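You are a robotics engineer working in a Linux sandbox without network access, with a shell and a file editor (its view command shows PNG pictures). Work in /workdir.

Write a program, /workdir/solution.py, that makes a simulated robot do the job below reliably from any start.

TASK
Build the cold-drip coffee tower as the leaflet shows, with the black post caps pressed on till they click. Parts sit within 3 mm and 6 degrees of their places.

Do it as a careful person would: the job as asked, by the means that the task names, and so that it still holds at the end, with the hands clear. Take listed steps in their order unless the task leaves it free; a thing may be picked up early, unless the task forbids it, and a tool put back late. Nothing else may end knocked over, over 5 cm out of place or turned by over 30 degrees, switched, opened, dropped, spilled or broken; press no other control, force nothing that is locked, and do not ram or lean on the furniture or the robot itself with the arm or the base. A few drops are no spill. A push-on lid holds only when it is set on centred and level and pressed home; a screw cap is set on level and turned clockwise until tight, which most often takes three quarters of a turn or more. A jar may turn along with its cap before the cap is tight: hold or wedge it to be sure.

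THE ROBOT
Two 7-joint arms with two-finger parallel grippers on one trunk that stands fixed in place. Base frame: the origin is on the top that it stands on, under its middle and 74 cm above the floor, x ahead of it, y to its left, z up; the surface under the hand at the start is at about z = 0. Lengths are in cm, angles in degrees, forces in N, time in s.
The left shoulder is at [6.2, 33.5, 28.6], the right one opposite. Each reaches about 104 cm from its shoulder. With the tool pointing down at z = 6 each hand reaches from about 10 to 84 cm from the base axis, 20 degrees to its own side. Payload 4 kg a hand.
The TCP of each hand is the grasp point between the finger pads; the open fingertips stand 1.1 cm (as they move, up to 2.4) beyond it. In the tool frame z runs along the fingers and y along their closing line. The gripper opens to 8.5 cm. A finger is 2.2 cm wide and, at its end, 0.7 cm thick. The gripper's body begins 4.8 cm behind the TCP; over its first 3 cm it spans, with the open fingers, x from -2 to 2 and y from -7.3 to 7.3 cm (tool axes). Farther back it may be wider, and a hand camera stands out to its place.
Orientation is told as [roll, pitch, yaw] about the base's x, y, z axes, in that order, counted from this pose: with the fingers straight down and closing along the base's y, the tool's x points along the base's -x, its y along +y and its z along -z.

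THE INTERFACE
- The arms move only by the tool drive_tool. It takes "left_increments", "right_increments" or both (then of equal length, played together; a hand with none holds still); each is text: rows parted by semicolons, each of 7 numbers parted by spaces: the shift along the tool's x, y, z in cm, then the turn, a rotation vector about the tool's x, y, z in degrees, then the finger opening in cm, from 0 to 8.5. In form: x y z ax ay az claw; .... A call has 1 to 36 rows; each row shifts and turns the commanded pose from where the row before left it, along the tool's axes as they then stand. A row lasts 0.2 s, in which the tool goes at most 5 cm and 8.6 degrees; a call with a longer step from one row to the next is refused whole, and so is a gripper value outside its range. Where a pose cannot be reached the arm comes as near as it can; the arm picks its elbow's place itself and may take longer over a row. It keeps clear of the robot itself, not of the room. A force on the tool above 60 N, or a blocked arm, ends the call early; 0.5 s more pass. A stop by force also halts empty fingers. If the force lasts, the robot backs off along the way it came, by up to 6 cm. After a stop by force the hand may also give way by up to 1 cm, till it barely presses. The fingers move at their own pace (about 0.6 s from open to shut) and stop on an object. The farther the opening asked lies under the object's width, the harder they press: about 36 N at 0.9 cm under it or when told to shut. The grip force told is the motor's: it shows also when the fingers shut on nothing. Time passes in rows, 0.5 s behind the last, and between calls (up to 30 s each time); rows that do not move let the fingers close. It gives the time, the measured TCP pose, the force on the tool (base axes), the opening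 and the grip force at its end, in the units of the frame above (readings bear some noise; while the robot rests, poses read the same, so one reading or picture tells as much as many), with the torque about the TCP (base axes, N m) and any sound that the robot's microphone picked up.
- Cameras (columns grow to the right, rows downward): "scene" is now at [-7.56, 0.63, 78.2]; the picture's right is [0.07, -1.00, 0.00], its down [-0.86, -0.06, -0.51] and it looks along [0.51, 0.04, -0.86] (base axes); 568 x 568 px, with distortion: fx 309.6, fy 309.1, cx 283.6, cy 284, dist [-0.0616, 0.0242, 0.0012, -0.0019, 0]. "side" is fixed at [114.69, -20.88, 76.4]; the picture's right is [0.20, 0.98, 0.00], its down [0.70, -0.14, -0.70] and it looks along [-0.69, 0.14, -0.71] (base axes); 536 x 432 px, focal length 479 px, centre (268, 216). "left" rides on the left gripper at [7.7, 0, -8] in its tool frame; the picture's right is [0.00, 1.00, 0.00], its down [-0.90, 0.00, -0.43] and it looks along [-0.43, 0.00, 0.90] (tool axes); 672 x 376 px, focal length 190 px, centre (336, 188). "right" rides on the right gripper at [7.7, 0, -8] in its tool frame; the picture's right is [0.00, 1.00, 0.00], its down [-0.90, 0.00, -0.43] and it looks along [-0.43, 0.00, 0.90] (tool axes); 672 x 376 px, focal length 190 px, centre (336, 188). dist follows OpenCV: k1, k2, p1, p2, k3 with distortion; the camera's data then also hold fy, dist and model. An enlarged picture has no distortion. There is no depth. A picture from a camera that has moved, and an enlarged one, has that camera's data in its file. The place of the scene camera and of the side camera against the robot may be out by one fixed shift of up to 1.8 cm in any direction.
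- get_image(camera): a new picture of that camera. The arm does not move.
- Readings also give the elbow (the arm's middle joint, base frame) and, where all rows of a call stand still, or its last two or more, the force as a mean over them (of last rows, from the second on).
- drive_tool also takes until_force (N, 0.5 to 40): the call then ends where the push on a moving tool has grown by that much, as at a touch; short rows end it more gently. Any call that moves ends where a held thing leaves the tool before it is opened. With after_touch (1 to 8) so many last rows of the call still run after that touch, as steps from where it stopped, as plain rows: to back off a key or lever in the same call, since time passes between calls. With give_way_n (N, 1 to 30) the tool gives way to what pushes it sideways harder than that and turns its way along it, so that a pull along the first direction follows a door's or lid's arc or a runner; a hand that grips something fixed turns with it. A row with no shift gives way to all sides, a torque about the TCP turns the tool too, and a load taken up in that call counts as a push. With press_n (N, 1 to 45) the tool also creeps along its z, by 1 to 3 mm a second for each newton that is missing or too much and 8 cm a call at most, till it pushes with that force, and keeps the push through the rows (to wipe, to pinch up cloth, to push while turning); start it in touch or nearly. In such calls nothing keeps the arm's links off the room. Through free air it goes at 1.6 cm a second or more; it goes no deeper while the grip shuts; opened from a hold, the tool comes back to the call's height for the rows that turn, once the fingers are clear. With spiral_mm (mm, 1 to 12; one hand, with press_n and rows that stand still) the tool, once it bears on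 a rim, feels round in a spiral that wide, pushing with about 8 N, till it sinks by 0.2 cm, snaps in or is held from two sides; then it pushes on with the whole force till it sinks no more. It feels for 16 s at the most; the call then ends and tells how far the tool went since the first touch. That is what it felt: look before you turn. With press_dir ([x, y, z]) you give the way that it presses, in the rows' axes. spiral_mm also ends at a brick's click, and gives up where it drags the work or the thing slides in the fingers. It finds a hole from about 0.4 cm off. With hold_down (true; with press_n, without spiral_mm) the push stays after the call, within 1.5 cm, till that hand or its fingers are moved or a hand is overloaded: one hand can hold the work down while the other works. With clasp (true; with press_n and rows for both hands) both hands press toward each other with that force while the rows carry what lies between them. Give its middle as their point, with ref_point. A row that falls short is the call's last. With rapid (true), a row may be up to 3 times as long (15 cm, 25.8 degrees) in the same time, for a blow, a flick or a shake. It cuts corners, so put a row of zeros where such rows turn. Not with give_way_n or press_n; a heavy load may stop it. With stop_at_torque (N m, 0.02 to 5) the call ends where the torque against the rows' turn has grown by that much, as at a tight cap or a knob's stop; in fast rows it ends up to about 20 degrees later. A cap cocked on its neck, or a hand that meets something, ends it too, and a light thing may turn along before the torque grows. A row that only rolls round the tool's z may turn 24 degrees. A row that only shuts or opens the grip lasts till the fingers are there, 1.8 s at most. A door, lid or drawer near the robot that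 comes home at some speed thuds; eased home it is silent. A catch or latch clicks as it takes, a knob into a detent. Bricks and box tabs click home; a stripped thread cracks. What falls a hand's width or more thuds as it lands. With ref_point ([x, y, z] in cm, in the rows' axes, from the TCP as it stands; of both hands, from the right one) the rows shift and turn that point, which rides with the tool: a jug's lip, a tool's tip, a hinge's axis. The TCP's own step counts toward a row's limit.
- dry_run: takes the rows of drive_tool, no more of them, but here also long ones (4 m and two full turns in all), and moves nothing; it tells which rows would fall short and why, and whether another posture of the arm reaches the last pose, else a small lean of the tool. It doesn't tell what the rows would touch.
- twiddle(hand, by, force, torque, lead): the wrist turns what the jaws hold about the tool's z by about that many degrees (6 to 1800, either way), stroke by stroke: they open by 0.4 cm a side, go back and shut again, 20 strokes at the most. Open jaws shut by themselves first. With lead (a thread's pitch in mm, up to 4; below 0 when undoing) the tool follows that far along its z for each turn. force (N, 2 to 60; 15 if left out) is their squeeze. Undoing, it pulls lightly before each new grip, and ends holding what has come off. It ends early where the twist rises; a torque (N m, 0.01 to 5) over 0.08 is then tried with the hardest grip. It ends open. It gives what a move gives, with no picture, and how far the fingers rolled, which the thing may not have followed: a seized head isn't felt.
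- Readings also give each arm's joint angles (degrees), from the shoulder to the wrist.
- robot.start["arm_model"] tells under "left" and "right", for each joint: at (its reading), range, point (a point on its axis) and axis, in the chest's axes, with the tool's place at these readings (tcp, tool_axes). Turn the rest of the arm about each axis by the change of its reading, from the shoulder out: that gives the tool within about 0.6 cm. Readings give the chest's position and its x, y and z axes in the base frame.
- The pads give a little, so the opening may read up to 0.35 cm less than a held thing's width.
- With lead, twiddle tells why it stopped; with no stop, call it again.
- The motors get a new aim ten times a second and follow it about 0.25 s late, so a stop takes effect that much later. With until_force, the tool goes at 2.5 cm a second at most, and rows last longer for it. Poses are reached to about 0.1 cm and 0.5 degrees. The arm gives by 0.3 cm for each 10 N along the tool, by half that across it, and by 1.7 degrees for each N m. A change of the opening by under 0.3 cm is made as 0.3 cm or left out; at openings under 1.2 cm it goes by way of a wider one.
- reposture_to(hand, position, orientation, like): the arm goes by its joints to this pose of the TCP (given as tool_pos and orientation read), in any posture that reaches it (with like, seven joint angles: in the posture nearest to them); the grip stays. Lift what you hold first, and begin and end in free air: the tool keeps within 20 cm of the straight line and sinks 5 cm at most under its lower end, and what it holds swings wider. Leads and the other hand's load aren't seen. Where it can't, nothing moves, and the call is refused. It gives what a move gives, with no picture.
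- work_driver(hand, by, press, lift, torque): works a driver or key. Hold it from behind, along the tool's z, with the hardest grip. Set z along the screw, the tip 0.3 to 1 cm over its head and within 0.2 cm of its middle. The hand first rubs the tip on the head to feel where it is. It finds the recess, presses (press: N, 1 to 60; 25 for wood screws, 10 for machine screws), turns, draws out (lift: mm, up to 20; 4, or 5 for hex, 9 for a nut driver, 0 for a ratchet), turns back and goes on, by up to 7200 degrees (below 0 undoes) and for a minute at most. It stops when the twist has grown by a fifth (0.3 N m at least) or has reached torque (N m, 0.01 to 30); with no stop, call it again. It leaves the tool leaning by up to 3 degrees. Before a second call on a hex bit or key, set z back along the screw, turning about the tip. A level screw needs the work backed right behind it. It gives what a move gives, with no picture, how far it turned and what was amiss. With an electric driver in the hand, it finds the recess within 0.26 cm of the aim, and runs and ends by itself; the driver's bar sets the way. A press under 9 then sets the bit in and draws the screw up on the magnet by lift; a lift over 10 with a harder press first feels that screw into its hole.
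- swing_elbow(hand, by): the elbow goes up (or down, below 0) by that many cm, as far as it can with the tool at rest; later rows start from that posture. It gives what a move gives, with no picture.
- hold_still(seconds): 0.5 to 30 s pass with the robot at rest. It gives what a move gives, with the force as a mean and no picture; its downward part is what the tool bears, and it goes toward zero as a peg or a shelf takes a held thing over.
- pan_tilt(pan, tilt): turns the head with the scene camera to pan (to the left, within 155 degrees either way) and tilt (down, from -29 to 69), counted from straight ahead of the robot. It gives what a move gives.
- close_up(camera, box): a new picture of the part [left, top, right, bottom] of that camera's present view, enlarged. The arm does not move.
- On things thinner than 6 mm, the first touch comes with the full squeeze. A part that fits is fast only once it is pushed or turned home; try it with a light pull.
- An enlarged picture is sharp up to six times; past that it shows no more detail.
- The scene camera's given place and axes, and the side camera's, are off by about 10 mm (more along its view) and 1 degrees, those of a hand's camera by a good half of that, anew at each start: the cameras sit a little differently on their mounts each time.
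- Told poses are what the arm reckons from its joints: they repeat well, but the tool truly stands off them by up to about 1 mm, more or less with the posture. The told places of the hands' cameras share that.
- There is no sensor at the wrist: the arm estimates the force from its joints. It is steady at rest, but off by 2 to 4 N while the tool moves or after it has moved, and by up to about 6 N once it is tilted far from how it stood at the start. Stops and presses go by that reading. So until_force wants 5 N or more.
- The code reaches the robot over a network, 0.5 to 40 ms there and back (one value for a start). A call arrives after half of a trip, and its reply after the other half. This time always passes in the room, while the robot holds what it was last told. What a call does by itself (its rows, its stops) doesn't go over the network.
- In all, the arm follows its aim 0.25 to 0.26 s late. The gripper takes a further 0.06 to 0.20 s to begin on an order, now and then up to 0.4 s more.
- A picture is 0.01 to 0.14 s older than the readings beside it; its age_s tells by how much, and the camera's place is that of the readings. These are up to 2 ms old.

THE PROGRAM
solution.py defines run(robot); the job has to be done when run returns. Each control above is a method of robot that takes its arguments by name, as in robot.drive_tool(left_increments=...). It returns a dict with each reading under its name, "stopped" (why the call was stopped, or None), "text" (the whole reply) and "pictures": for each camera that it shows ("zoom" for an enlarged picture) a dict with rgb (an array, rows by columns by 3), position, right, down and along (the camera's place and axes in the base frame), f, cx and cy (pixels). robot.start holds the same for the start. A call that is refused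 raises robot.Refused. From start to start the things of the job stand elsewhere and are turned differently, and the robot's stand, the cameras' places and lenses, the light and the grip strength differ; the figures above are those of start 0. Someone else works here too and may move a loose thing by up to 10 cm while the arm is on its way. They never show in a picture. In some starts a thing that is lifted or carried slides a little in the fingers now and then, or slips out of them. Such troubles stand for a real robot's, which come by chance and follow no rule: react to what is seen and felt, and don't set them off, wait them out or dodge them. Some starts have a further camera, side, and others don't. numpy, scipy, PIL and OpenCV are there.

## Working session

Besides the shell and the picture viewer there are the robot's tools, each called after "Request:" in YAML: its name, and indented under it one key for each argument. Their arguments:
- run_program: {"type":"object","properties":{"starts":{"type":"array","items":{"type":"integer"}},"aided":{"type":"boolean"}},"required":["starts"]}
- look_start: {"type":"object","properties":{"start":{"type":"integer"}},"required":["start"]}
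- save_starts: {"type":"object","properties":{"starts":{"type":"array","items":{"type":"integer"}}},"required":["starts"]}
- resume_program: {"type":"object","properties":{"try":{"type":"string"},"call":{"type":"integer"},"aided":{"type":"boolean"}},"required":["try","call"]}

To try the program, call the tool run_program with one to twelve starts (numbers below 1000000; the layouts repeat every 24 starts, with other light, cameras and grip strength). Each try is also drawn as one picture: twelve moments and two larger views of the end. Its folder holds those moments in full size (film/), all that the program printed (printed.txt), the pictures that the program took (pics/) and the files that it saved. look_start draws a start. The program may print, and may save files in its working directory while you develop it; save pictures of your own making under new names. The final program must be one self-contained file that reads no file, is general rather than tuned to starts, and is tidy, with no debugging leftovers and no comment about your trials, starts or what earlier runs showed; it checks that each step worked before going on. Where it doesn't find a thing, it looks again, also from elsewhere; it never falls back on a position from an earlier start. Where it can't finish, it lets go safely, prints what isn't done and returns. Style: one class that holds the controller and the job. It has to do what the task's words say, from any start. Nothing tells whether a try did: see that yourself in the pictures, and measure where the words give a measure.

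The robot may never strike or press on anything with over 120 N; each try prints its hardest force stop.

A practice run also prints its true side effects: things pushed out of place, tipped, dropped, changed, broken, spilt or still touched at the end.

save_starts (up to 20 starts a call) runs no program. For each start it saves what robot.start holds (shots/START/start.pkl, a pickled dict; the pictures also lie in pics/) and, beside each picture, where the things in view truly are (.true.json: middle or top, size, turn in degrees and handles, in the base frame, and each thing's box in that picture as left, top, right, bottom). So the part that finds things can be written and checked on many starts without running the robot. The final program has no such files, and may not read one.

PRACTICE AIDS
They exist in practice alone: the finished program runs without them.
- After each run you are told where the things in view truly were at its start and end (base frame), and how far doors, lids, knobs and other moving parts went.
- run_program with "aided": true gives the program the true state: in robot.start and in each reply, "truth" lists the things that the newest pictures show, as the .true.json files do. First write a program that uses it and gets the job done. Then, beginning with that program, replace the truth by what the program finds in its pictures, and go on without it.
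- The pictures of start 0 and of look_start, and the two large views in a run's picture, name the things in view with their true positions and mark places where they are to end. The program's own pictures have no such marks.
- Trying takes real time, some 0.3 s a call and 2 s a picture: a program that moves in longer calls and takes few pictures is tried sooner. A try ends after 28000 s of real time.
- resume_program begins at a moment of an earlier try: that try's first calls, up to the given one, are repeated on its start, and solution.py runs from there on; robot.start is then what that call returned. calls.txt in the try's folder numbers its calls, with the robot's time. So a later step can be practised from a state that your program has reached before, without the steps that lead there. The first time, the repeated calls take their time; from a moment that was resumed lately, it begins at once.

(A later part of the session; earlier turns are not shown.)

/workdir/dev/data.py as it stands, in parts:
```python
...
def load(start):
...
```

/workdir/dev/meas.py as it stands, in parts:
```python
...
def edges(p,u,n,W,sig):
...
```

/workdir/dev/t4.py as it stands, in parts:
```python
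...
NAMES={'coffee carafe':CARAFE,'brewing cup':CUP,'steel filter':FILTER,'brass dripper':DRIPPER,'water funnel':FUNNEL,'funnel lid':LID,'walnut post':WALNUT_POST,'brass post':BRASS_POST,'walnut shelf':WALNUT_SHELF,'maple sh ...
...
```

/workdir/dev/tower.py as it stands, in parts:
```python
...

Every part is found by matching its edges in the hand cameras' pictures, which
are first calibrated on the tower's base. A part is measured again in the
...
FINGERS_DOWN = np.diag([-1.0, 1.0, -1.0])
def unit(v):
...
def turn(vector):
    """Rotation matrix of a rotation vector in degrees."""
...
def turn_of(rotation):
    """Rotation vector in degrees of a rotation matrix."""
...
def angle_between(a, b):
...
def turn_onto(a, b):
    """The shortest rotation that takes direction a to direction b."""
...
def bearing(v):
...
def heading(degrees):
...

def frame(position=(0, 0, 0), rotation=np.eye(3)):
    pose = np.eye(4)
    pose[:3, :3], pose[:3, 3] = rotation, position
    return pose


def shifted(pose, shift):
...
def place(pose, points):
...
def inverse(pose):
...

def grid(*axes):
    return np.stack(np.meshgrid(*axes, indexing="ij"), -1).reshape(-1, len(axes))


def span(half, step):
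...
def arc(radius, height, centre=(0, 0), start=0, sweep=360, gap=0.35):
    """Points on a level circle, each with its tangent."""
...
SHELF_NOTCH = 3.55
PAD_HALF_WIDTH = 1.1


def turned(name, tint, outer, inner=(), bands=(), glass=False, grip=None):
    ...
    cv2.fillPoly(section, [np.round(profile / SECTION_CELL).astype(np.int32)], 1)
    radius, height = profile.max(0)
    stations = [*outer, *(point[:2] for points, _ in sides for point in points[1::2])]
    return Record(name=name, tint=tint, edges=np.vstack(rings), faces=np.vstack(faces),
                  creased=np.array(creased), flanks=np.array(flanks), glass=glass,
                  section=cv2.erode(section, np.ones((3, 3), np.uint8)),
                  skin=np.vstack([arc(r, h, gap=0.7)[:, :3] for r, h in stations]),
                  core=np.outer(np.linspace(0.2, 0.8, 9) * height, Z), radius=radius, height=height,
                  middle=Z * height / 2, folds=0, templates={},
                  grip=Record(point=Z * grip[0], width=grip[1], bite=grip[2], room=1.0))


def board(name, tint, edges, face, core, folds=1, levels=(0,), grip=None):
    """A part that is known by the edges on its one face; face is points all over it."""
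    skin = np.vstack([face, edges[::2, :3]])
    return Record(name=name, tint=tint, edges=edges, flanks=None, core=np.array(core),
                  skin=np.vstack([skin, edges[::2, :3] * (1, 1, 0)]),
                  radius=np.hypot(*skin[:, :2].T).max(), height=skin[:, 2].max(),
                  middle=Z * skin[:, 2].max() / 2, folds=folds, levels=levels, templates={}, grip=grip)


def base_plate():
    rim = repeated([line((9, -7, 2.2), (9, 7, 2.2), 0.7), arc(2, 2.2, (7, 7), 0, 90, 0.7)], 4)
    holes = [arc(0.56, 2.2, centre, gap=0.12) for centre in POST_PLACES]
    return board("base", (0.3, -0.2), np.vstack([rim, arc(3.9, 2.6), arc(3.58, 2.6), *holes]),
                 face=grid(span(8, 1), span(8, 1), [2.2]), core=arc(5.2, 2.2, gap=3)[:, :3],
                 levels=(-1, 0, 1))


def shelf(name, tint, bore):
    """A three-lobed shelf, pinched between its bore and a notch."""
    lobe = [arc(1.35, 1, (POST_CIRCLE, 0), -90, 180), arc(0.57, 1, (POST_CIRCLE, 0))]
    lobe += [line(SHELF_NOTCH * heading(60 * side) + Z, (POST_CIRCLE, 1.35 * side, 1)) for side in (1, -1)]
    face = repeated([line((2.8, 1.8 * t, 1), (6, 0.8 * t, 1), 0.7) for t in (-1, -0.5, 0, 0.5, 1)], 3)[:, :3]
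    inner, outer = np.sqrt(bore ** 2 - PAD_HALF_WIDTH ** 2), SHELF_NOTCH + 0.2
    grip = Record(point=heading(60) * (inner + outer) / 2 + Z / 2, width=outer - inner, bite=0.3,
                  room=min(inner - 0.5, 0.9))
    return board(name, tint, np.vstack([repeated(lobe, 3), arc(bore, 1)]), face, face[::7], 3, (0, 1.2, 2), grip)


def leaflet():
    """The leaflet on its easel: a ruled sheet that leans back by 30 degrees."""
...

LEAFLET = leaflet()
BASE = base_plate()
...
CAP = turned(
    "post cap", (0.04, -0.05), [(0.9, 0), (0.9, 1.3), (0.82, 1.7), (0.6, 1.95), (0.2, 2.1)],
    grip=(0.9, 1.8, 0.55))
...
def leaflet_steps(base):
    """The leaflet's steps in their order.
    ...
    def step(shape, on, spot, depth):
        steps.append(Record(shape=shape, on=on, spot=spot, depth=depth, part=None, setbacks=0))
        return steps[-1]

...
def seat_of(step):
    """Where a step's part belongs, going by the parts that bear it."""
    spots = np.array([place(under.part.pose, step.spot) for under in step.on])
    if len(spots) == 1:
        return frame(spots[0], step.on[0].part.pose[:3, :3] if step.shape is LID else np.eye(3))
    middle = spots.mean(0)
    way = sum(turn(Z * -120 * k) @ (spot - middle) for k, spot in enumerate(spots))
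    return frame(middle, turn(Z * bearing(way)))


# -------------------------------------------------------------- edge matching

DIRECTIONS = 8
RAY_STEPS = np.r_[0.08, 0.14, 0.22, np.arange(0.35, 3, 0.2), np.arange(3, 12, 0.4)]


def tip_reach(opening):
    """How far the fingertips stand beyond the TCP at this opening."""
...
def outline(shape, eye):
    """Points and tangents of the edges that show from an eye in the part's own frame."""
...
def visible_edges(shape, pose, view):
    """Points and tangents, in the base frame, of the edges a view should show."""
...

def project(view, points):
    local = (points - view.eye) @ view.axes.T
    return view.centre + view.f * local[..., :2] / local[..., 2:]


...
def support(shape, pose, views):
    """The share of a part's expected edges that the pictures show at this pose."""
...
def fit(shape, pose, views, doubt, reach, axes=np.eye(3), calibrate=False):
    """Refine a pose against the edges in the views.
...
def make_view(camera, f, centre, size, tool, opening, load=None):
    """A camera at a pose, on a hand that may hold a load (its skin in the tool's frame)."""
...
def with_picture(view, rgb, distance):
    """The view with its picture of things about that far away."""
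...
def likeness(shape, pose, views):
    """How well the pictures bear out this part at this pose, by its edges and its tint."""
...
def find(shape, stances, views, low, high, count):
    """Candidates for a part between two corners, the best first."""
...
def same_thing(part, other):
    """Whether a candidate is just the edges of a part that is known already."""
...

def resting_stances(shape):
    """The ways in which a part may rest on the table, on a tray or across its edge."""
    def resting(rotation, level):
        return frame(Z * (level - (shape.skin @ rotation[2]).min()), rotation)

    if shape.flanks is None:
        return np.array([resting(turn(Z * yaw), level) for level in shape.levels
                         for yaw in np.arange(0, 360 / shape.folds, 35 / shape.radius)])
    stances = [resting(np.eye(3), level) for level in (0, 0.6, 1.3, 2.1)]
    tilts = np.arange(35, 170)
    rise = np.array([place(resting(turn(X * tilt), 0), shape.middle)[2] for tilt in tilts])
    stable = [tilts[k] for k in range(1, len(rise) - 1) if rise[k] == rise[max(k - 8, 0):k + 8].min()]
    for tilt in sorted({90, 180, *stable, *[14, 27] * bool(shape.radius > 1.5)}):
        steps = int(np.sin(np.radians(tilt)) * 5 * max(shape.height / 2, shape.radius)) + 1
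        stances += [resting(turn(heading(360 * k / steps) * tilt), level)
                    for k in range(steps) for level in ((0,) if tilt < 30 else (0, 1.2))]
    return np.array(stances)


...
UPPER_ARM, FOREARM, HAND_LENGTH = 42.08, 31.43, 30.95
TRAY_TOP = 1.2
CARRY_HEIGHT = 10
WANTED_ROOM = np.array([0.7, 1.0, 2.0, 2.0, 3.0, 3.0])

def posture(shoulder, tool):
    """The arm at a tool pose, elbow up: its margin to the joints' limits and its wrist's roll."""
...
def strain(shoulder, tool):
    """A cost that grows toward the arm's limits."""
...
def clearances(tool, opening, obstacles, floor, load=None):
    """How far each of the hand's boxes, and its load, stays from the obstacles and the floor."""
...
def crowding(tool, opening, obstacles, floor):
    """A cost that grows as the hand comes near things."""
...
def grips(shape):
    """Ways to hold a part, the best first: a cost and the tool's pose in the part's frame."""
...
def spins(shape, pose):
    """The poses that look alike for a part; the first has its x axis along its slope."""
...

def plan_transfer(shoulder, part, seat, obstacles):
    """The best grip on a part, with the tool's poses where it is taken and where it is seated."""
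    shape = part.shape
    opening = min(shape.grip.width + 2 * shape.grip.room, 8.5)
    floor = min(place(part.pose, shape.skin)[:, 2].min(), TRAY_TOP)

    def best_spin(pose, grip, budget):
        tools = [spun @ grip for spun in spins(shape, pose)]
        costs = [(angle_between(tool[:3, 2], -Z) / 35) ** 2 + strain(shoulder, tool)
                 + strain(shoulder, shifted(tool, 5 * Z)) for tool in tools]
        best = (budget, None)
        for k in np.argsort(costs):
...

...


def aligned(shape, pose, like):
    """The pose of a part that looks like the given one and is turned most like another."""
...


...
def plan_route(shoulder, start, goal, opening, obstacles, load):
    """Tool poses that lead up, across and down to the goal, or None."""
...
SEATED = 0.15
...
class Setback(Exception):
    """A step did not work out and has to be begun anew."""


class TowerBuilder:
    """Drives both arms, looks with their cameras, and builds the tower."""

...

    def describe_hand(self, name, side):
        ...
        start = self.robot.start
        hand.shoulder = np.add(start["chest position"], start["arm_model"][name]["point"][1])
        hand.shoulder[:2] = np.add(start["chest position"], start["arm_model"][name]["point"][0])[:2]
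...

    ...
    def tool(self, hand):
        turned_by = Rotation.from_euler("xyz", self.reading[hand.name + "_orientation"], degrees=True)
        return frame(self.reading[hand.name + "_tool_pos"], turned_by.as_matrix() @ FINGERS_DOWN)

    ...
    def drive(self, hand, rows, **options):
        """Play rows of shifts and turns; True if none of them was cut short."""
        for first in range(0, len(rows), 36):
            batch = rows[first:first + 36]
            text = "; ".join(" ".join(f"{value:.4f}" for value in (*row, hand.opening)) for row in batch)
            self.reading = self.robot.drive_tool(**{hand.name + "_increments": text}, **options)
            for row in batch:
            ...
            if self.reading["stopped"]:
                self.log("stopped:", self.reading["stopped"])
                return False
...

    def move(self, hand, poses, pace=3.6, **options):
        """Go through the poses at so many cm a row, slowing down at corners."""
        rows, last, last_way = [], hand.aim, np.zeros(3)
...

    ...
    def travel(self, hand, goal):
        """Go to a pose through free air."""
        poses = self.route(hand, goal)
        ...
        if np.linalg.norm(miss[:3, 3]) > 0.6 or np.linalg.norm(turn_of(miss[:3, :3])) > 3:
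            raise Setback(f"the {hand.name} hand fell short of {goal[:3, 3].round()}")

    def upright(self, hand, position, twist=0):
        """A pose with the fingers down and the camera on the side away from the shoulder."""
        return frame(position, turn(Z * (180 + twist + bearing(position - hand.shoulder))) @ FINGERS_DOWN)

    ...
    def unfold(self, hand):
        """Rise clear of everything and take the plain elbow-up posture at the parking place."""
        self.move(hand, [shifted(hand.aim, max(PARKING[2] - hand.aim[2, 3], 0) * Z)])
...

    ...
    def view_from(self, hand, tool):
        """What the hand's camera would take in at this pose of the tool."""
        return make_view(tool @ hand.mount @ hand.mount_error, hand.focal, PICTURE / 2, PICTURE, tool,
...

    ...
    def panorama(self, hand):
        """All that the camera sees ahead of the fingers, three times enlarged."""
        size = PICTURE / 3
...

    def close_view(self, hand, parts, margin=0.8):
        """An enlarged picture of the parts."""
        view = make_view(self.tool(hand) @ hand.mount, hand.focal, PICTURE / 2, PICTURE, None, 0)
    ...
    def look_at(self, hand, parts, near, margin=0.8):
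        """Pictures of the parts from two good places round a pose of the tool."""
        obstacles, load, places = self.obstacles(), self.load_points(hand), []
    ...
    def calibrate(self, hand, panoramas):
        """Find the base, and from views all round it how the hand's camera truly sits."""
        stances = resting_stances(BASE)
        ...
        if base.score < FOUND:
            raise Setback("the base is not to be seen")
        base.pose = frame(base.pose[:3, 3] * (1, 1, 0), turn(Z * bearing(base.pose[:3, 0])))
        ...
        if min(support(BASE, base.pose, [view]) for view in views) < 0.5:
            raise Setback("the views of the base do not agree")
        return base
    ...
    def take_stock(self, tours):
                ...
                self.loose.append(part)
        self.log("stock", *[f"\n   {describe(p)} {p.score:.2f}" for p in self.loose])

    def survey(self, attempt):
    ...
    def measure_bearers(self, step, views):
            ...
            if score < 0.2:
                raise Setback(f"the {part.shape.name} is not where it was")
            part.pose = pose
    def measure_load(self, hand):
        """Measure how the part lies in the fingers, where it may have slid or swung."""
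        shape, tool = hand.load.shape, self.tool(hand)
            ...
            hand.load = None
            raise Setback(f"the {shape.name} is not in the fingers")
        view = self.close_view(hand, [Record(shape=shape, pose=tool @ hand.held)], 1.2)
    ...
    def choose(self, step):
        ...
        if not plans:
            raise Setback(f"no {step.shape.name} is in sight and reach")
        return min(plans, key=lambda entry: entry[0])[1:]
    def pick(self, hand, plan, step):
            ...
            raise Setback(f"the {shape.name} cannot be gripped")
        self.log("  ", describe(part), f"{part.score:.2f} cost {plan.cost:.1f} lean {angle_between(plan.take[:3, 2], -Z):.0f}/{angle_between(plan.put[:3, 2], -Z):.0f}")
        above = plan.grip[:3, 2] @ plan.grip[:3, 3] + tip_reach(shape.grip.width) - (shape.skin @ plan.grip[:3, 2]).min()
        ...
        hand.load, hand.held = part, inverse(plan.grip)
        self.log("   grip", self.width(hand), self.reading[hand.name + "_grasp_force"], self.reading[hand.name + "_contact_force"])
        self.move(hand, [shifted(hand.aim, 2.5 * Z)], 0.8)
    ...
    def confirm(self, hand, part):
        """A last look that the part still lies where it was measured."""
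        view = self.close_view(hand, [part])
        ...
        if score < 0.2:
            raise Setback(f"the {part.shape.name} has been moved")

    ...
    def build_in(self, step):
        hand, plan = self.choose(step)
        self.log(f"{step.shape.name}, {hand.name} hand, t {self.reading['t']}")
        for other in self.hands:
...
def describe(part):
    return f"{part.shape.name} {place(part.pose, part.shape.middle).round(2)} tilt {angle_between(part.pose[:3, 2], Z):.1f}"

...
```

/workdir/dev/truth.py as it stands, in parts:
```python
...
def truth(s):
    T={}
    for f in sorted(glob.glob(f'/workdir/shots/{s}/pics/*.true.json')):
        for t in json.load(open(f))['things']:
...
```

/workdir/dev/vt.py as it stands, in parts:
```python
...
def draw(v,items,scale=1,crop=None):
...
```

```bash
cd /workdir; python3 - <<'EOF'
import re
def sub(f,a,b,n=1):
    s=open(f).read(); assert s.count(a)>=1,(f,a); open(f,'w').write(s.replace(a,b) if n==0 else s.replace(a,b,n))
# stances
s=open('src/e_search.py').read()
i=s.index('def resting_stances')
s=s[:i]+'''def resting_stances(shape, floors=(0, TRAY_TOP)):
    """The ways in which a part may rest on floors of these heights, in a holder or across an edge."""
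    def resting(rotation, level):
        return frame(Z * (level - (shape.skin @ rotation[2]).min()), rotation)

    levels = [floor + rise for floor in floors for rise in shape.rises]
    if shape.flanks is None:
        return np.array([resting(turn(Z * yaw), level) for level in levels
                         for yaw in np.arange(0, 360 / shape.folds, 35 / shape.radius)])
    stances = [resting(np.eye(3), level) for level in levels]
    tilts = np.arange(35, 170)
    rise = np.array([place(resting(turn(X * tilt), 0), shape.middle)[2] for tilt in tilts])
    stable = [tilts[k] for k in range(1, len(rise) - 1) if rise[k] == rise[max(k - 8, 0):k + 8].min()]
    for tilt in sorted({90, *stable, *[14, 27] * bool(shape.radius > 1.5)}):
        steps = int(np.sin(np.radians(tilt)) * 5 * max(shape.height / 2, shape.radius)) + 1
        stances += [resting(turn(heading(360 * k / steps) * tilt), floor)
                    for k in range(steps) for floor in (floors[:1] if tilt < 30 else floors)]
    return np.array(stances)


'''
open('src/e_search.py','w').write(s)
sub('src/c_shapes.py','PAD_HALF_WIDTH = 1.1\n','PAD_HALF_WIDTH = 1.1\nTRAY_TOP = 1.2\n')
sub('src/f_planning.py','TRAY_TOP = 1.2\n','')
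sub('src/c_shapes.py','middle=Z * height / 2, folds=0, templates={},','middle=Z * height / 2, folds=0, rises=(0, 0.6), templates={},')
sub('src/c_shapes.py','folds=1, levels=(0,), grip=None','folds=1, rises=(0,), grip=None')
sub('src/c_shapes.py','folds=folds, levels=levels,','folds=folds, rises=rises,')
sub('src/c_shapes.py','levels=(-1, 0, 1))','rises=(-1, 0, 1))')
sub('src/c_shapes.py','3, (0, 1.2, 2), grip)','3, (0, 0.8), grip)')
sub('src/c_shapes.py','''LEAFLET = leaflet()''','''def column(foot, radius, height):
    """Points all over an upright part of the robot itself."""
    return np.vstack([arc(radius, level, foot, gap=1.5)[:, :3] for level in np.arange(0, height, 1.5)])


LEAFLET = leaflet()''')
sub('src/c_shapes.py','''    return frame(middle, turn(Z * bearing(way)))
''','''    return frame(middle, turn(Z * bearing(way)))


def is_home(step):
    """Whether a step's part sits in its place."""
    miss = (step.part.pose - seat_of(step))[:3, 3]
    return np.linalg.norm(miss) < SEATED and angle_between(step.part.pose[:3, 2], Z) < 4
''')
sub('src/c_shapes.py','TRAY_TOP = 1.2\n','TRAY_TOP = 1.2\nSEATED = 0.3\n')
sub('src/c_shapes.py',', part=None, setbacks=0))',', part=None))')
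# planning
s=open('src/f_planning.py').read()
i=s.index('def plan_transfer'); j=s.index('def aligned')
s=s[:i]+'''def wariness(tool, failures):
    """A cost for coming back to poses at which the hand has failed."""
    gaps = [inverse(failure) @ tool for failure in failures]
    return sum(6 * np.exp(-gap[:3, 3] @ gap[:3, 3] / 9 - 3 * (3 - np.trace(gap[:3, :3]))) for gap in gaps)


def plan_transfer(hand, part, seat, obstacles):
    """The best grip on a part, with the tool's poses where it is taken and where it is seated."""
    shape = part.shape
    opening = min(shape.grip.width + 2 * shape.grip.room, 8.5)
    floor = min(place(part.pose, shape.skin)[:, 2].min(), TRAY_TOP)

    def best_spin(pose, grip, budget):
        tools = [spun @ grip for spun in spins(shape, pose)]
        costs = [(angle_between(tool[:3, 2], -Z) / 35) ** 2 + wariness(tool, hand.failures)
                 + strain(hand.shoulder, tool) + strain(hand.shoulder, shifted(tool, 5 * Z)) for tool in tools]
        best = (budget, None)
        for k in np.argsort(costs):
            if costs[k] < best[0]:
                best = min(best, (costs[k] + crowding(tools[k], opening, obstacles, floor), tools[k]),
                           key=lambda choice: choice[0])
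        return best

    plan, budget = None, 40
    for cost, grip in grips(shape):
        take_cost, take = best_spin(part.pose, grip, budget - cost)
        if take is not None:
            put_cost, put = best_spin(seat, grip, budget - cost - take_cost)
            if put is not None:
                budget = cost + take_cost + put_cost
                plan = Record(hand=hand, part=part, cost=budget, opening=opening, take=take, put=put)
    return plan


def backed_off(tool, part):
    """The tool drawn back along its fingers till they are clear of the part between them."""
    nearest = place(inverse(tool) @ part.pose, part.shape.skin)[:, 2].min()
    return tool @ frame(Z * (nearest - tip_reach(part.shape.grip.width) - 1.5))


'''+s[j:]
open('src/f_planning.py','w').write(s)
EOF
cat > src/g_job.py <<'EOF'
# -------------------------------------------------------------------- the job

PICTURE = np.array([672, 376])
PARKING = (42, 40, 38)
PLAIN_POSTURE = [-10, 7, 0, 85, 0, 87, 0]
STATIONS = [(52, 44, 38), (58, 14, 38), (32, 12, 38), (36, 34, 38)]
CALIBRATION_VIEWS = [(30, 0, 0), (20, 45, 0), (30, 110, 5), (20, -45, 0), (30, -110, -5)]
SURVEY_AREA = np.array([(2, -12), (86, 66)])
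FOUND = 0.3
TOUCH_FORCE, SEAT_FORCE, CLICK_FORCE = 8, 15, 45
SETBACKS_PER_STEP = 7


class Setback(Exception):
    """A step did not work out and has to be begun anew."""


class TowerBuilder:
    """Drives both arms, looks with their cameras, and builds the tower."""

    def __init__(self, robot):
        self.robot = robot
        self.reading = robot.start
        self.hands = [self.describe_hand("left", 1), self.describe_hand("right", -1)]
        self.body = np.vstack([column((-2, 0), 4, 70), *(column(hand.shoulder, 7, 36) for hand in self.hands)])
        self.base = Record(shape=BASE, pose=None)
        self.steps = leaflet_steps(self.base)
        self.fixed, self.loose = [], []
        self.clicked = False

    def describe_hand(self, name, side):
        start = self.robot.start
        joints, picture = start["arm_model"][name]["point"], start["pictures"][name]
        hand = Record(name=name, side=side, opening=8.5, load=None, held=None, failures=[],
                      shoulder=np.add(start["chest position"], (*joints[0][:2], joints[1][2])),
                      focal=picture["f"], mount_error=np.eye(4))
        hand.aim = self.tool(hand)
        hand.mount = inverse(hand.aim) @ self.told_camera(picture)
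        return hand

    # Readings and moves

    def tool(self, hand):
        turned_by = Rotation.from_euler("xyz", self.reading[hand.name + "_orientation"], degrees=True)
        return frame(self.reading[hand.name + "_tool_pos"], turned_by.as_matrix() @ FINGERS_DOWN)

    def width(self, hand):
        return min(self.reading[hand.name + "_width"], 8.5)

    def holds(self, hand):
        return hand.load is not None and self.width(hand) > 0.3

    def drive(self, hand, rows, **options):
        """Play rows of shifts and turns; True if none of them was cut short."""
        for first in range(0, len(rows), 36):
            batch = rows[first:first + 36]
            text = "; ".join(" ".join(f"{value:.4f}" for value in (*row, hand.opening)) for row in batch)
            self.reading = self.robot.drive_tool(**{hand.name + "_increments": text}, **options)
            self.clicked |= "click" in self.reading["text"]
            self.log_reply(options)
            for row in batch:
                hand.aim = hand.aim @ frame(row[:3], turn(row[3:]))
            miss = inverse(hand.aim) @ self.tool(hand)
            if self.reading["stopped"] or "press_n" in options or not is_small(miss, 0.3, 3):
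                hand.aim = self.tool(hand)
            if self.reading["stopped"]:
                return False
        return True

    def move(self, hand, poses, pace=3.6, **options):
        """Go through the poses at so many cm a row, slowing down at corners."""
        rows, last, last_way = [], hand.aim, np.zeros(3)
        for pose in poses:
            step, way = inverse(last) @ pose, (pose - last)[:3, 3]
            twist = turn_of(step[:3, :3])
            count = int(np.ceil(max(np.linalg.norm(way), np.linalg.norm(twist) / 2.2) / pace - 0.01))
            if count > 0:
                rows += [np.zeros(6)] * bool(unit(way) @ last_way < 0.5 and way.any() and last_way.any())
                rows += [np.r_[turn(-twist * k / count) @ step[:3, 3], twist] / count for k in range(count)]
                last, last_way = pose, unit(way)
        return self.drive(hand, rows + [np.zeros(6)], **options)

    def rise(self, hand, height, pace=3.6):
        self.move(hand, [shifted(hand.aim, height * Z)], pace)

    def feel_down(self, hand, way):
        self.move(hand, [shifted(hand.aim, -way * Z)], 0.2, until_force=TOUCH_FORCE)

    def press_down(self, hand, force, **options):
        self.drive(hand, np.zeros((8, 6)), press_n=force, press_dir=(-hand.aim[2, :3]).tolist(), **options)

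    def set_fingers(self, hand, opening):
        hand.opening = float(np.clip(opening, 0, 8.5))
        self.drive(hand, np.zeros((2, 6)))

    def built(self):
        return [step.part for step in self.steps if step.part]

    def obstacles(self, but=None):
        parts = [part for part in self.fixed + self.loose + self.built() if part is not but]
        return np.vstack([self.body, *(place(part.pose, part.shape.skin) for part in parts)])

    @staticmethod
    def load_points(hand):
        return None if hand.load is None else place(hand.held, hand.load.shape.skin)

    def route(self, hand, goal):
        return plan_route(hand.shoulder, hand.aim, goal, max(hand.opening, self.width(hand)),
                          self.obstacles(), self.load_points(hand))

    def travel(self, hand, goal):
        """Go to a pose through free air."""
        poses = self.route(hand, goal)
        if poses is None:
            raise Setback(f"the {hand.name} hand finds no free way")
        if not self.move(hand, poses):
            raise Setback(self.reading["stopped"])
        if not is_small(inverse(goal) @ self.tool(hand), 0.6, 3):
            raise Setback(f"the {hand.name} hand fell short")

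    @staticmethod
    def upright(hand, position, twist=0):
        """A pose with the fingers down and the camera on the side away from the shoulder."""
        return frame(position, turn(Z * (180 + twist + bearing(position - hand.shoulder))) @ FINGERS_DOWN)

    def parking(self, hand):
        return self.upright(hand, np.multiply(PARKING, (1, hand.side, 1)))

    def unfold(self, hand):
        """Rise clear of everything and take the plain elbow-up posture at the parking place."""
        self.rise(hand, max(PARKING[2] + 4 - hand.aim[2, 3], 0))
        goal = self.parking(hand)
        self.reading = self.robot.reposture_to(hand=hand.name, position=goal[:3, 3].tolist(), like=PLAIN_POSTURE,
                                               orientation=[0, 0, float(bearing(-goal[:3, 0]))])
        hand.aim = self.tool(hand)

    def park(self, hand):
        if not is_small(inverse(self.parking(hand)) @ hand.aim, 1, 5):
            try:
                self.travel(hand, self.parking(hand))
            except Setback:
                self.unfold(hand)

    # Pictures

    @staticmethod
    def told_camera(picture):
        return frame(picture["position"], np.c_[picture["right"], picture["down"], picture["along"]])

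    def view_from(self, hand, tool):
        """What the hand's camera would take in at this pose of the tool."""
        return make_view(tool @ hand.mount @ hand.mount_error, hand.focal, PICTURE / 2, PICTURE, tool,
                         self.width(hand), self.load_points(hand))

    def enlarge(self, hand, corner, size):
        return self.robot.close_up(camera=hand.name, box=np.r_[corner, corner + size].tolist())["pictures"]["zoom"]

    def as_view(self, hand, picture, rgb, distance):
        view = make_view(self.told_camera(picture) @ hand.mount_error, picture["f"], (picture["cx"], picture["cy"]),
                         rgb.shape[1::-1], self.tool(hand), self.width(hand), self.load_points(hand))
        return with_picture(view, rgb, distance)

    def panorama(self, hand):
        """All that the camera sees ahead of the fingers, three times enlarged."""
        size = PICTURE / 3
        tiles = [[self.enlarge(hand, size * (across, down), size) for across in range(3)] for down in range(2)]
        rgb = np.vstack([np.hstack([tile["rgb"] for tile in row]) for row in tiles])
        return self.as_view(hand, tiles[0][0], rgb, hand.aim[2, 3] + 8)

    def close_view(self, hand, parts, margin=0.8):
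        """An enlarged picture of the parts."""
        view = self.view_from(hand, self.tool(hand))
        points = np.vstack([place(part.pose, part.shape.edges[:, :3]) for part in parts])
        distance = max(np.median((points - view.eye) @ view.axes[2]), 5)
        pixels = project(view, points).clip(0, PICTURE)
        extent = np.ptp(pixels, axis=0) + 2 * margin * hand.focal / distance
        size = PICTURE * np.clip(np.max(extent / PICTURE), 1 / 6, 1)
        picture = self.enlarge(hand, ((pixels.min(0) + pixels.max(0) - size) / 2).clip(0, PICTURE - size), size)
        return self.as_view(hand, picture, picture["rgb"], distance)

    def look_at(self, hand, parts, near, margin=0.8):
        """Pictures of the parts from two good places round a pose of the tool."""
        places, level = [], turn_onto(near[:3, 2], -Z) @ near[:3, :3]
        for shift in grid((-10, -5, 0, 5, 10), span(12, 6), (0, 4, 9)):
            tool = shifted(near, level @ (shift * (1, 1, -1)))
            if posture(hand.shoulder, tool)[0] > 1:
                shown = np.mean([share_shown(part, self.view_from(hand, tool)) for part in parts])
                places.append((shown - 0.012 * np.linalg.norm(shift * (1, 1, 1.5)), tool))
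        views, obstacles, opening = [], self.obstacles(), max(hand.opening, self.width(hand))
        for _, tool in sorted(places, key=lambda entry: -entry[0]):
            if (len(views) < 2 and all(np.linalg.norm((tool - view.tool)[:2, 3]) > 9 for view in views)
                    and clearances(tool, opening, obstacles, TRAY_TOP, self.load_points(hand)).min() > 1.5
                    and self.route(hand, tool)):
                self.travel(hand, tool)
                views.append(self.close_view(hand, parts, margin))
        return views or [self.close_view(hand, parts, margin)]

    # Finding things

    def tour(self, hand, attempt):
        """Panoramas of the hand's side of the table, each attempt from other places."""
        shift = (5 * heading(140 * attempt) - 4 * X) * bool(attempt)
        views = []
        for station in STATIONS:
            tool = self.upright(hand, (station + shift) * (1, hand.side, 1), (0, 35, -35)[attempt % 3])
            if self.route(hand, tool):
                self.travel(hand, tool)
                views.append(self.panorama(hand))
        return views

    def calibrate(self, hand, panoramas):
        """Find the base, and from views all round it how the hand's camera truly sits."""
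        stances = resting_stances(BASE, [0])
        base = max((part for view in panoramas for part in find(BASE, stances, [view], (10, -40), (80, 40), 2)),
                   key=lambda part: part.score)
        if base.score < FOUND:
            raise Setback("the base is not to be seen")
        base.pose = frame(base.pose[:3, 3] * (1, 1, 0), turn(Z * bearing(base.pose[:3, 0])))
        views = []
        for height, twist, aside in CALIBRATION_VIEWS:
            tool = self.upright(hand, base.pose[:3, 3] + (0, aside, height), twist)
            if self.route(hand, tool):
                self.travel(hand, tool)
                views.append(self.close_view(hand, [base], 1.5))
                self.fit_mount(hand, base, views, 1.2, panoramas)
        self.fit_mount(hand, base, views + panoramas, 0.4, [])
        self.log(hand.name, "mount", hand.mount_error[:3, 3].round(2), turn_of(hand.mount_error[:3, :3]).round(2), base.pose[:3, 3].round(2), [round(float(support(BASE, base.pose, [v])), 2) for v in views])
        if len(views) < 3 or min(support(BASE, base.pose, [view]) for view in views) < 0.45:
            hand.mount_error = np.eye(4)
            raise Setback("the views of the base do not agree")
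        self.base.pose = base.pose

    @staticmethod
    def fit_mount(hand, base, views, reach, others):
        before = frame(views[0].eye, views[0].axes.T)
        base.pose = fit(BASE, base.pose, views, (1, 1, 0.001, 0.01, 0.01, 3), reach, calibrate=True)
        change = inverse(before) @ frame(views[0].eye, views[0].axes.T)
        hand.mount_error = hand.mount_error @ change
        for view in others:
            camera = frame(view.eye, view.axes.T) @ change
            view.eye, view.axes = camera[:3, 3], camera[:3, :3].T

    def get_ready(self, attempt):
        """Calibrate both cameras, and find the base, the leaflet and the parts."""
        for hand in sorted(self.hands, key=lambda hand: hand.side * hand.aim[1, 3]):
            self.unfold(hand)
        tours = []
        for hand in self.hands:
            tours.append(self.tour(hand, attempt))
            self.calibrate(hand, tours[-1])
            self.park(hand)
        stances = resting_stances(LEAFLET, [0])
        sheet = max((part for views in tours for part in find(LEAFLET, stances, views, (0, -45), (60, 45), 4)),
                    key=lambda part: part.score)
        self.log("leaflet", describe(sheet), f"{sheet.score:.2f}")
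        self.fixed = [self.base, sheet] if sheet.score > FOUND else [self.base]
        self.take_stock(tours)

    def survey(self, attempt):
        """Look the table over anew."""
        tours = []
        for hand in self.hands:
            tours.append(self.tour(hand, attempt))
            self.park(hand)
        self.follow_base(sum(tours, []))
        self.take_stock(tours)

    def follow_base(self, views):
        """Find the base again; what stands on it has moved with it."""
        old, middle = self.base.pose, self.base.pose[:2, 3]
        found = find(BASE, resting_stances(BASE, [0]), views, middle - 12, middle + 12, 3)[0]
        self.log("base", describe(found), f"{found.score:.2f} old {likeness(BASE, old, views):.2f}")
        if found.score > max(likeness(BASE, old, views) + 0.05, FOUND):
            change = frame(found.pose[:3, 3] * (1, 1, 0), turn(Z * bearing(found.pose[:3, 0]))) @ inverse(old)
            for part in [self.base, *self.built()]:
                part.pose = change @ part.pose

    def take_stock(self, tours):
        """Settle where each part is, from each hand's panoramas and from what is known."""
        step, everywhere = self.next_step(), sum(tours, [])
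        candidates = self.loose + self.built()
        for part in candidates:
            part.pose = fit(part.shape, part.pose, everywhere, (0.1, 0.1, 0.05, 1, 1, 1), 0.25)
            part.score = max(likeness(part.shape, part.pose, views) for views in tours)
        for part in self.built():
            part.score += FOUND
        for shape in {step.shape.name: step.shape for step in self.steps}.values():
            for hand, views in zip(self.hands, tours):
                candidates += find(shape, resting_stances(shape), views, *np.sort(SURVEY_AREA * (1, hand.side), 0), 14)
        if self.built():
            decks = [part.pose[2, 3] + part.shape.height for part in self.built() if part.shape.folds]
            middle = self.base.pose[:2, 3]
            for floor in [seat_of(step)[2, 3], BASE_TOP, *decks]:
                candidates += find(step.shape, resting_stances(step.shape, [floor]), everywhere,
                                   middle - 10, middle + 10, 4)
        stock = []
        for part in sorted(candidates, key=lambda part: -part.score):
            missing = sum(s.shape is part.shape for s in self.steps) - sum(p.shape is part.shape for p in stock)
            if part.score > FOUND and missing and (among(part, self.built()) or not any(
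                    same_thing(part, other) for other in stock + self.built())):
                stock.append(part)
        for step in self.steps:
            step.part = step.part if among(step.part, stock) else None
        self.loose = [part for part in stock if not among(part, self.built())]
        self.log("stock", *[f"\n   {describe(p)} {p.score:.2f}" for p in stock])

    @staticmethod
    def relocate(part, views, reach=1.5):
        """Measure a part anew near where it was; True if it is there."""
        middle = place(part.pose, part.shape.middle)[:2]
        poses = [fit(part.shape, part.pose, views, (0.3, 0.3, 0.3, 3, 3, 3), 0.35)]
        poses += [p.pose for p in find(part.shape, part.pose[None], views, middle - reach, middle + reach, 2)]
        scores = [likeness(part.shape, pose, views) for pose in poses]
        part.score = max(scores)
        if part.score > FOUND:
            part.pose = poses[int(np.argmax(scores))]
        return part.score > FOUND

    def confirm(self, hand, part):
        """A last look that the part still lies where it was measured."""
        view = self.close_view(hand, [part])
        pose = fit(part.shape, part.pose, [view], (0.05, 0.05, 0.05, 0.5, 0.5, 0.5), 0.15)
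        self.log(f"   confirm {likeness(part.shape, pose, [view]):.2f}", (pose - part.pose)[:3, 3].round(2))
        self.keep("confirm", [view], [part])
        if likeness(part.shape, pose, [view]) < 0.2 and share_shown(part, view) > 0.25:
            raise Setback(f"the {part.shape.name} has been moved")

    def measure_bearers(self, hand, step, near):
        """Measure the parts that bear a step's part, from round a pose of the tool."""
        bearers = [under.part for under in step.on]
        views = self.look_at(hand, bearers, near)
        for part in bearers:
            pose = fit(part.shape, part.pose, views, (0.3, 0.3, 0.04, 1, 1, 1.5), 0.4)
            self.log("   bearer", describe(Record(shape=part.shape, pose=pose)), f"{support(part.shape, pose, views):.2f} moved", (pose - part.pose)[:3, 3].round(2))
            if support(part.shape, pose, views) < 0.2:
                raise Setback(f"the {part.shape.name} is not where it was")
            part.pose = pose
        self.keep("seat", views, bearers)

    def measure_load(self, hand):
        """Measure how the part lies in the fingers, where it may have slid or swung."""
        shape, tool = hand.load.shape, self.tool(hand)
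        if not self.holds(hand):
            raise Setback(f"the {shape.name} is not in the fingers")
        view = self.close_view(hand, [Record(shape=shape, pose=tool @ hand.held)], 1.2)
        view.load, pad = None, tip_reach(shape.grip.width) * Z
        best, best_score = None, 0.2
        for slide, swing in grid((0, 0.4, 0.9, 1.4, -0.4), (0, 5, -5, 12, -12, 22, -22)):
            guess = shifted(tool @ frame(pad, turn(Y * swing)) @ frame(-pad) @ hand.held, -slide * Z)
            pose = fit(shape, guess, [view], (0.15, 0.04, 0.15, 0.5, 3, 1), 0.3, tool[:3, :3])
            score = support(shape, pose, [view]) - 0.03 * abs(slide) - 0.001 * abs(swing)
            if score > best_score + 0.01:
                best, best_score = pose, score
        self.log_held(hand, best, best_score, view)
        if best is not None:
            hand.held = inverse(tool) @ best

    # Handling

    def next_step(self):
        return next((step for step in self.steps if not step.part), None)

    def choose(self, step, parts, hands):
        """The best plan for a step; a part that lies on its seat already comes first."""
        def effort(plan):
            from_seat = np.linalg.norm((plan.part.pose - seat_of(step))[:2, 3])
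            return plan.cost + min(from_seat, 12) + np.linalg.norm(plan.part.pose[:3, 3] - plan.hand.shoulder) / 40

        plans = [plan_transfer(hand, part, seat_of(step), self.obstacles(but=part))
                 for part in parts if part.shape is step.shape for hand in hands]
        if not any(plans):
            raise Setback(f"no {step.shape.name} is in sight and reach")
        return min(filter(None, plans), key=effort)

    def pick(self, plan, step):
        """Measure the part from close by, grip it and lift it; gives the plan as carried out."""
        hand, part = plan.hand, plan.part
        hand.opening = plan.opening
        views = self.look_at(hand, [part], plan.take @ frame(-8 * Z), 1.5)
        if not self.relocate(part, views):
            raise Setback(f"the {part.shape.name} has gone from its place")
        self.keep("pick", views, [part])
        plan = self.choose(step, [part], [hand])
        self.log("  ", describe(part), f"{part.score:.2f} cost {plan.cost:.1f} lean {angle_between(plan.take[:3, 2], -Z):.0f}/{angle_between(plan.put[:3, 2], -Z):.0f}")
        self.travel(hand, backed_off(plan.take, part))
        self.confirm(hand, part)
        try:
            if not self.move(hand, [plan.take], 0.5, until_force=TOUCH_FORCE):
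                raise Setback(f"the fingers met something at the {part.shape.name}")
            self.confirm(hand, part)
            self.set_fingers(hand, 0)
            self.log("   grip", self.width(hand), self.reading[hand.name + "_grasp_force"], self.reading[hand.name + "_contact_force"])
            if abs(self.width(hand) - part.shape.grip.width) > 0.6:
                raise Setback(f"the fingers did not close on the {part.shape.name}")
        except Setback:
            self.let_go(hand, part, plan.opening)
            raise
        self.loose = [other for other in self.loose if other is not part]
        hand.load, hand.held = part, inverse(plan.take) @ part.pose
        self.rise(hand, 2.5, 0.8)
        self.rise(hand, max(2.5, step.depth - 1))
        self.measure_load(hand)
        return plan

    def let_go(self, hand, part, opening):
        self.set_fingers(hand, opening)
        hand.load = None
        self.move(hand, [backed_off(hand.aim, part)], 1.2)

    @staticmethod
    def over(hand, seat, like, height):
        """The tool's pose, turned most like another, that holds its load so high above a seat."""
        return shifted(aligned(hand.load.shape, seat, like @ hand.held), height * Z) @ inverse(hand.held)

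    def height_over(self, hand, seat):
        return (self.tool(hand) @ hand.held - seat)[2, 3]

    def line_up(self, hand, plan, step):
        """Bring the part to just above the mouth of its seat."""
        self.measure_bearers(hand, step, self.over(hand, seat_of(step), plan.put, step.depth + 3))
        self.measure_load(hand)
        self.travel(hand, self.over(hand, seat_of(step), plan.put, step.depth + 2.5))
        self.measure_load(hand)
        goal = self.over(hand, seat_of(step), plan.put, step.depth + 0.4)
        self.move(hand, [goal], 0.8)
        for _ in range(3):
            miss = ((goal - self.tool(hand)) @ hand.held)[:3, 3] * (1, 1, 0)
            self.log("   miss", miss.round(2), turn_of(goal[:3, :3] @ self.tool(hand)[:3, :3].T).round(1))
            if np.linalg.norm(miss) < 0.06:
                break
            self.move(hand, [shifted(hand.aim, 0.8 * miss)])

    def lower(self, hand, step):
        """Lower the part by touch and press it in; True if it went home."""
        seat, self.clicked = seat_of(step), False
        self.feel_down(hand, self.height_over(hand, seat) + 0.5)
        self.log(f"   touch at {self.height_over(hand, seat):.2f}", self.reading[hand.name + "_contact_force"])
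        if not self.holds(hand):
            raise Setback(f"the {step.shape.name} slipped from the fingers")
        self.press_down(hand, SEAT_FORCE)
        self.log(f"   pressed to {self.height_over(hand, seat):.2f}", self.reading[hand.name + "_contact_force"])
        if self.height_over(hand, seat) > step.proud:
            self.measure_load(hand)
        if self.height_over(hand, seat) > step.proud:
            self.press_down(hand, SEAT_FORCE, spiral_mm=4)
            self.log(f"   spiral to {self.height_over(hand, seat):.2f}", self.reading["text"][:300])
        return self.height_over(hand, seat) <= step.proud

    def put(self, plan, step):
        hand, part = plan.hand, plan.part
        for _ in range(3):
            self.line_up(hand, plan, step)
            if self.lower(hand, step):
                part.pose, step.part = self.tool(hand) @ hand.held, part
                self.let_go(hand, part, plan.opening)
                return
            self.rise(hand, step.depth + 3 - self.height_over(hand, seat_of(step)), 0.8)
        raise Setback(f"the {step.shape.name} does not go into its seat")

    def click_home(self, hand, cap):
        """Press on a cap's crown with the shut fingertips till it clicks."""
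        self.set_fingers(hand, 0)
        above = self.upright(hand, place(cap.pose, Z * (CAP.height + tip_reach(0) + 1.2)))
        self.travel(hand, above)
        self.feel_down(hand, 2)
        self.log(f"   crown at {self.tool(hand)[2, 3] - above[2, 3] + 1.2:.2f}")
        for force in (25, 35, CLICK_FORCE, CLICK_FORCE):
            if not self.clicked:
                self.press_down(hand, force)
                self.log(f"   {force} N: {self.tool(hand)[2, 3] - above[2, 3] + 1.2:.2f}", self.clicked, self.reading[hand.name + "_contact_force"])
        self.move(hand, [above], 0.8)
        hand.opening = 4

    def check(self, hand, step):
        """Look that the part sits in its place; if not, it counts as loose again."""
        part = step.part
        views = self.look_at(hand, [part], hand.aim @ frame(-3 * Z))
        seen = self.relocate(part, views, 0.8)
        self.log("   check", f"{part.score:.2f}", (part.pose - seat_of(step))[:3, 3].round(2), f"tilt {angle_between(part.pose[:3, 2], Z):.1f}")
        self.keep("check", views, [part])
        if seen and not is_home(step):
            self.measure_bearers(hand, step, hand.aim)
        if not seen or not is_home(step):
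            step.part = None
            self.loose.append(part)
            raise Setback(f"the {part.shape.name} does not sit in its place")

    def build_in(self, step):
        plan = self.choose(step, self.loose, self.hands)
        hand = plan.hand
        self.log(f"{step.shape.name}, {hand.name} hand, t {self.reading['t']}")
        for other in self.hands:
            if other is not hand:
                self.park(other)
        try:
            plan = self.pick(plan, step)
            self.put(plan, step)
        except Setback:
            hand.failures.append(plan.put if self.holds(hand) else plan.take)
            raise
        if step.shape is CAP:
            self.click_home(hand, step.part)
        self.check(hand, step)

    # Setbacks and the whole job

    def put_back(self, hand):
        """Set the hand's load down where it was taken from."""
        part = hand.load
        self.measure_load(hand)
        self.travel(hand, shifted(part.pose, 4 * Z) @ inverse(hand.held))
        self.feel_down(hand, 4.5)
        part.pose = self.tool(hand) @ hand.held
        self.loose.append(part)
        self.let_go(hand, part, self.width(hand) + 2 * part.shape.grip.room)

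    def clear_hands(self):
        """Empty the hands and take them out of the way."""
        for hand in self.hands:
            if self.holds(hand):
                self.put_back(hand)
            hand.load = None
            if not is_small(inverse(self.parking(hand)) @ hand.aim, 1, 5):
                self.rise(hand, 3)
                self.park(hand)
            hand.opening = 8.5

    def build(self):
        setbacks, troubled = {}, False
        while self.next_step():
            step = self.next_step()
            attempt = setbacks.setdefault(id(step), 0)
            if attempt > SETBACKS_PER_STEP:
                break
            try:
                self.checkpoint(troubled)
                if not self.fixed:
                    self.get_ready(attempt)
                elif troubled:
                    self.clear_hands()
                    self.survey(attempt - 1)
                else:
                    self.build_in(step)
                troubled = False
            except (Setback, self.robot.Refused) as setback:
                print(f"Setback at the {step.shape.name}: {setback}")
                self.log("SETBACK", setback, self.reading["t"])
                setbacks[id(step)] += 1
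                troubled = True
        self.clear_hands()
        missing = [step.shape.name for step in self.steps if not step.part]
        print("Not built in: " + ", ".join(missing) if missing else "The tower is built.")


def run(robot):
    TowerBuilder(robot).build()
EOF
python3 - <<'EOF'
def sub(f,a,b,n=1):
    s=open(f).read(); assert s.count(a)>=1,(f,a); open(f,'w').write(s.replace(a,b,n))
import os; os.chdir('/workdir')
sub('src/b_geom.py','def grid(','''def is_small(motion, shift, angle):
    return np.linalg.norm(motion[:3, 3]) < shift and np.linalg.norm(turn_of(motion[:3, :3])) < angle


def among(thing, things):
    return any(thing is other for other in things)


def grid(''')
sub('src/d_vision.py','def project(','''def share_shown(part, view):
    return (len(visible_edges(part.shape, part.pose, view)[0])
            / len(outline(part.shape, place(inverse(part.pose), view.eye))))


def project(''')
sub('src/c_shapes.py','TRAY_TOP = 1.2\n','TRAY_TOP, BASE_TOP = 1.2, 2.2\n')
sub('src/c_shapes.py','depth=depth, part=None))','depth=depth, part=None,\n                            proud=0.6 if shape is CAP else SEATED))')
EOF
cat > dev/debug.py <<'EOF'
import build, pickle, traceback, time, os, json
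import tower
from tower import *
from vt import draw
np.set_printoptions(suppress=True,linewidth=170)
def describe(part):
    return f"{part.shape.name} {place(part.pose, part.shape.middle).round(2)} tilt {angle_between(part.pose[:3, 2], Z):.1f}"
tower.describe=describe
SHAPES={v.name:v for v in vars(tower).values() if isinstance(v,Record) and hasattr(v,'skin')}
class P(pickle.Pickler):
    def persistent_id(self,o): return o.name if isinstance(o,Record) and hasattr(o,'skin') else None
class U(pickle.Unpickler):
    def persistent_load(self,k): return SHAPES[k]
class Counting:
    def __init__(s,r): s.r=r; s.calls=0; s.start=r.start; s.Refused=r.Refused
    def __getattr__(s,k):
        f=getattr(s.r,k)
        def g(**kw):
            s.calls+=1; return f(**kw)
        return g
class Debug(TowerBuilder):
    n=0
    def log(self,*w):
        with open('log.txt','a') as f: print(*w,file=f)
    def log_reply(self,options):
        r=self.reading
        if r['stopped'] and 'as much as was asked' not in r['stopped']: self.log('stopped:',r['stopped'])
        for l in r['text'].split('\n'):
            if any(w in l for w in ('sound','click','thud','heard')): self.log('   SOUND',l[:200],[k for k in r if 'sound' in k or 'hear' in k])
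    def log_held(self,hand,best,score,view):
        if best is None: self.log('   held NOT SEEN'); best=self.tool(hand)@hand.held
        new=inverse(self.tool(hand))@best
        self.log(f"   held {score:.2f} w {self.width(hand)} foot",(new-hand.held)[:3,3].round(2),"turn",turn_of((new@inverse(hand.held))[:3,:3]).round(1))
        self.keep("held",[view],[Record(shape=hand.load.shape,pose=best)])
    def keep(self,tag,views,parts):
        os.makedirs('dbg',exist_ok=True)
        for v in views:
            self.n+=1; cv2.imwrite(f'dbg/{self.n:03d}_{tag}_{parts[0].shape.name.replace(" ","")}.jpg',draw(v,[(p.shape,p.pose) for p in parts])[...,::-1])
    def checkpoint(self,troubled):
        os.makedirs('state',exist_ok=True)
        self.log(f'@call {self.robot.calls} troubled {troubled} real {time.time()-self.t0:.0f}')
        with open(f'state/{self.robot.calls}.pkl','wb') as f: P(f).dump({k:v for k,v in vars(self).items() if k not in('robot',)})
def run(robot):
    t=time.time(); robot=Counting(robot)
    if robot.start['t']>0:
        path=open('/workdir/dev/resume.txt').read().strip()
        b=Debug.__new__(Debug); vars(b).update(U(open(path,'rb')).load()); b.robot=robot; robot.calls=int(os.path.basename(path)[:-4])
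    else: b=Debug(robot)
    b.t0=t
    try: b.build()
    except Exception: print(traceback.format_exc()[-900:])
    print('built',sum(bool(s.part) for s in b.steps),'real %.0f s'%(time.time()-t))
EOF
cat > dev/tp.py <<'EOF'
# offline planning test on true layouts
from debug import *
from truth import truth
from t4 import NAMES
import sys
def pose_of(t,az):
    sh=NAMES[t['name']]
    R=turn(heading(az)*t['tilt'])@turn(Z*t['yaw'])
    return frame(np.array(t['centre'])-R@sh.middle,R)
class Fake: pass
for s in map(int,sys.argv[1:]):
  for az in (0,90,180,270):
    st=pickle.load(open(f'/workdir/shots/{s}/start.pkl','rb')); r=Fake(); r.start=st
    b=Debug(r); T=truth(s)
    b.loose=[Record(shape=NAMES[t['name']],pose=pose_of(t,az)) for t in T if 'base' not in t['name'] and t['name'] in NAMES]
    for p in b.loose:
        p.pose[2,3]-=min(place(p.pose,p.shape.skin)[:,2].min(),0)
    b.base.pose=pose_of([t for t in T if 'base' in t['name']][0],0); b.fixed=[b.base]
    out=[]
    for step in b.steps:
        t=time.time()
        try:
            plan=b.choose(step,b.loose,b.hands)
            if plan.cost>2.5: out.append(f"{step.shape.name.split()[-1]} {plan.hand.name[0]} {plan.cost:.0f} {angle_between(plan.take[:3,2],-Z):.0f}/{angle_between(plan.put[:3,2],-Z):.0f}")
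            b.loose=[p for p in b.loose if p is not plan.part]
        except Setback:
            if step.shape is not CAP: out.append(step.shape.name+' NONE')
        step.part=Record(shape=step.shape,pose=seat_of(step))
    print(s,az,' | '.join(out))
    if not any(t['tilt']>2 for t in T): break
EOF
cd dev; time python3 tp.py 0 1 2 3 6 9 15 21 23 19 12
```

```text
0 0 walnut shelf NONE
1 0 
2 0 steel filter NONE
2 90 steel filter NONE
2 180 filter l 18 28/75
2 270 filter r 15 43/60
3 0 
6 0 funnel r 7 60/30
6 90 filter l 3 9/15 | funnel l 10 33/60
6 180 funnel l 8 60/30
6 270 funnel l 10 33/60
9 0 dripper l 4 42/15
9 90 dripper l 7 33/30
9 180 dripper l 4 57/0
9 270 dripper r 3 57/0
15 0 funnel r 7 60/30
15 90 funnel l 10 33/60
15 180 funnel l 9 47/45
15 270 funnel l 12 33/60
21 0 filter l 3 29/0
21 90 
21 180 
21 270 
23 0 shelf r 4 0/0 | dripper l 5 42/15
23 90 shelf r 4 0/0 | dripper l 5 42/15
23 180 shelf r 4 0/0 | dripper l 7 33/30
23 270 shelf r 4 0/0 | dripper r 8 12/45
19 0 
19 90 
19 180 
19 270 lid l 3 32/15
12 0 
real	4m24.087s
user	4m22.322s
sys	0m0.678s
```

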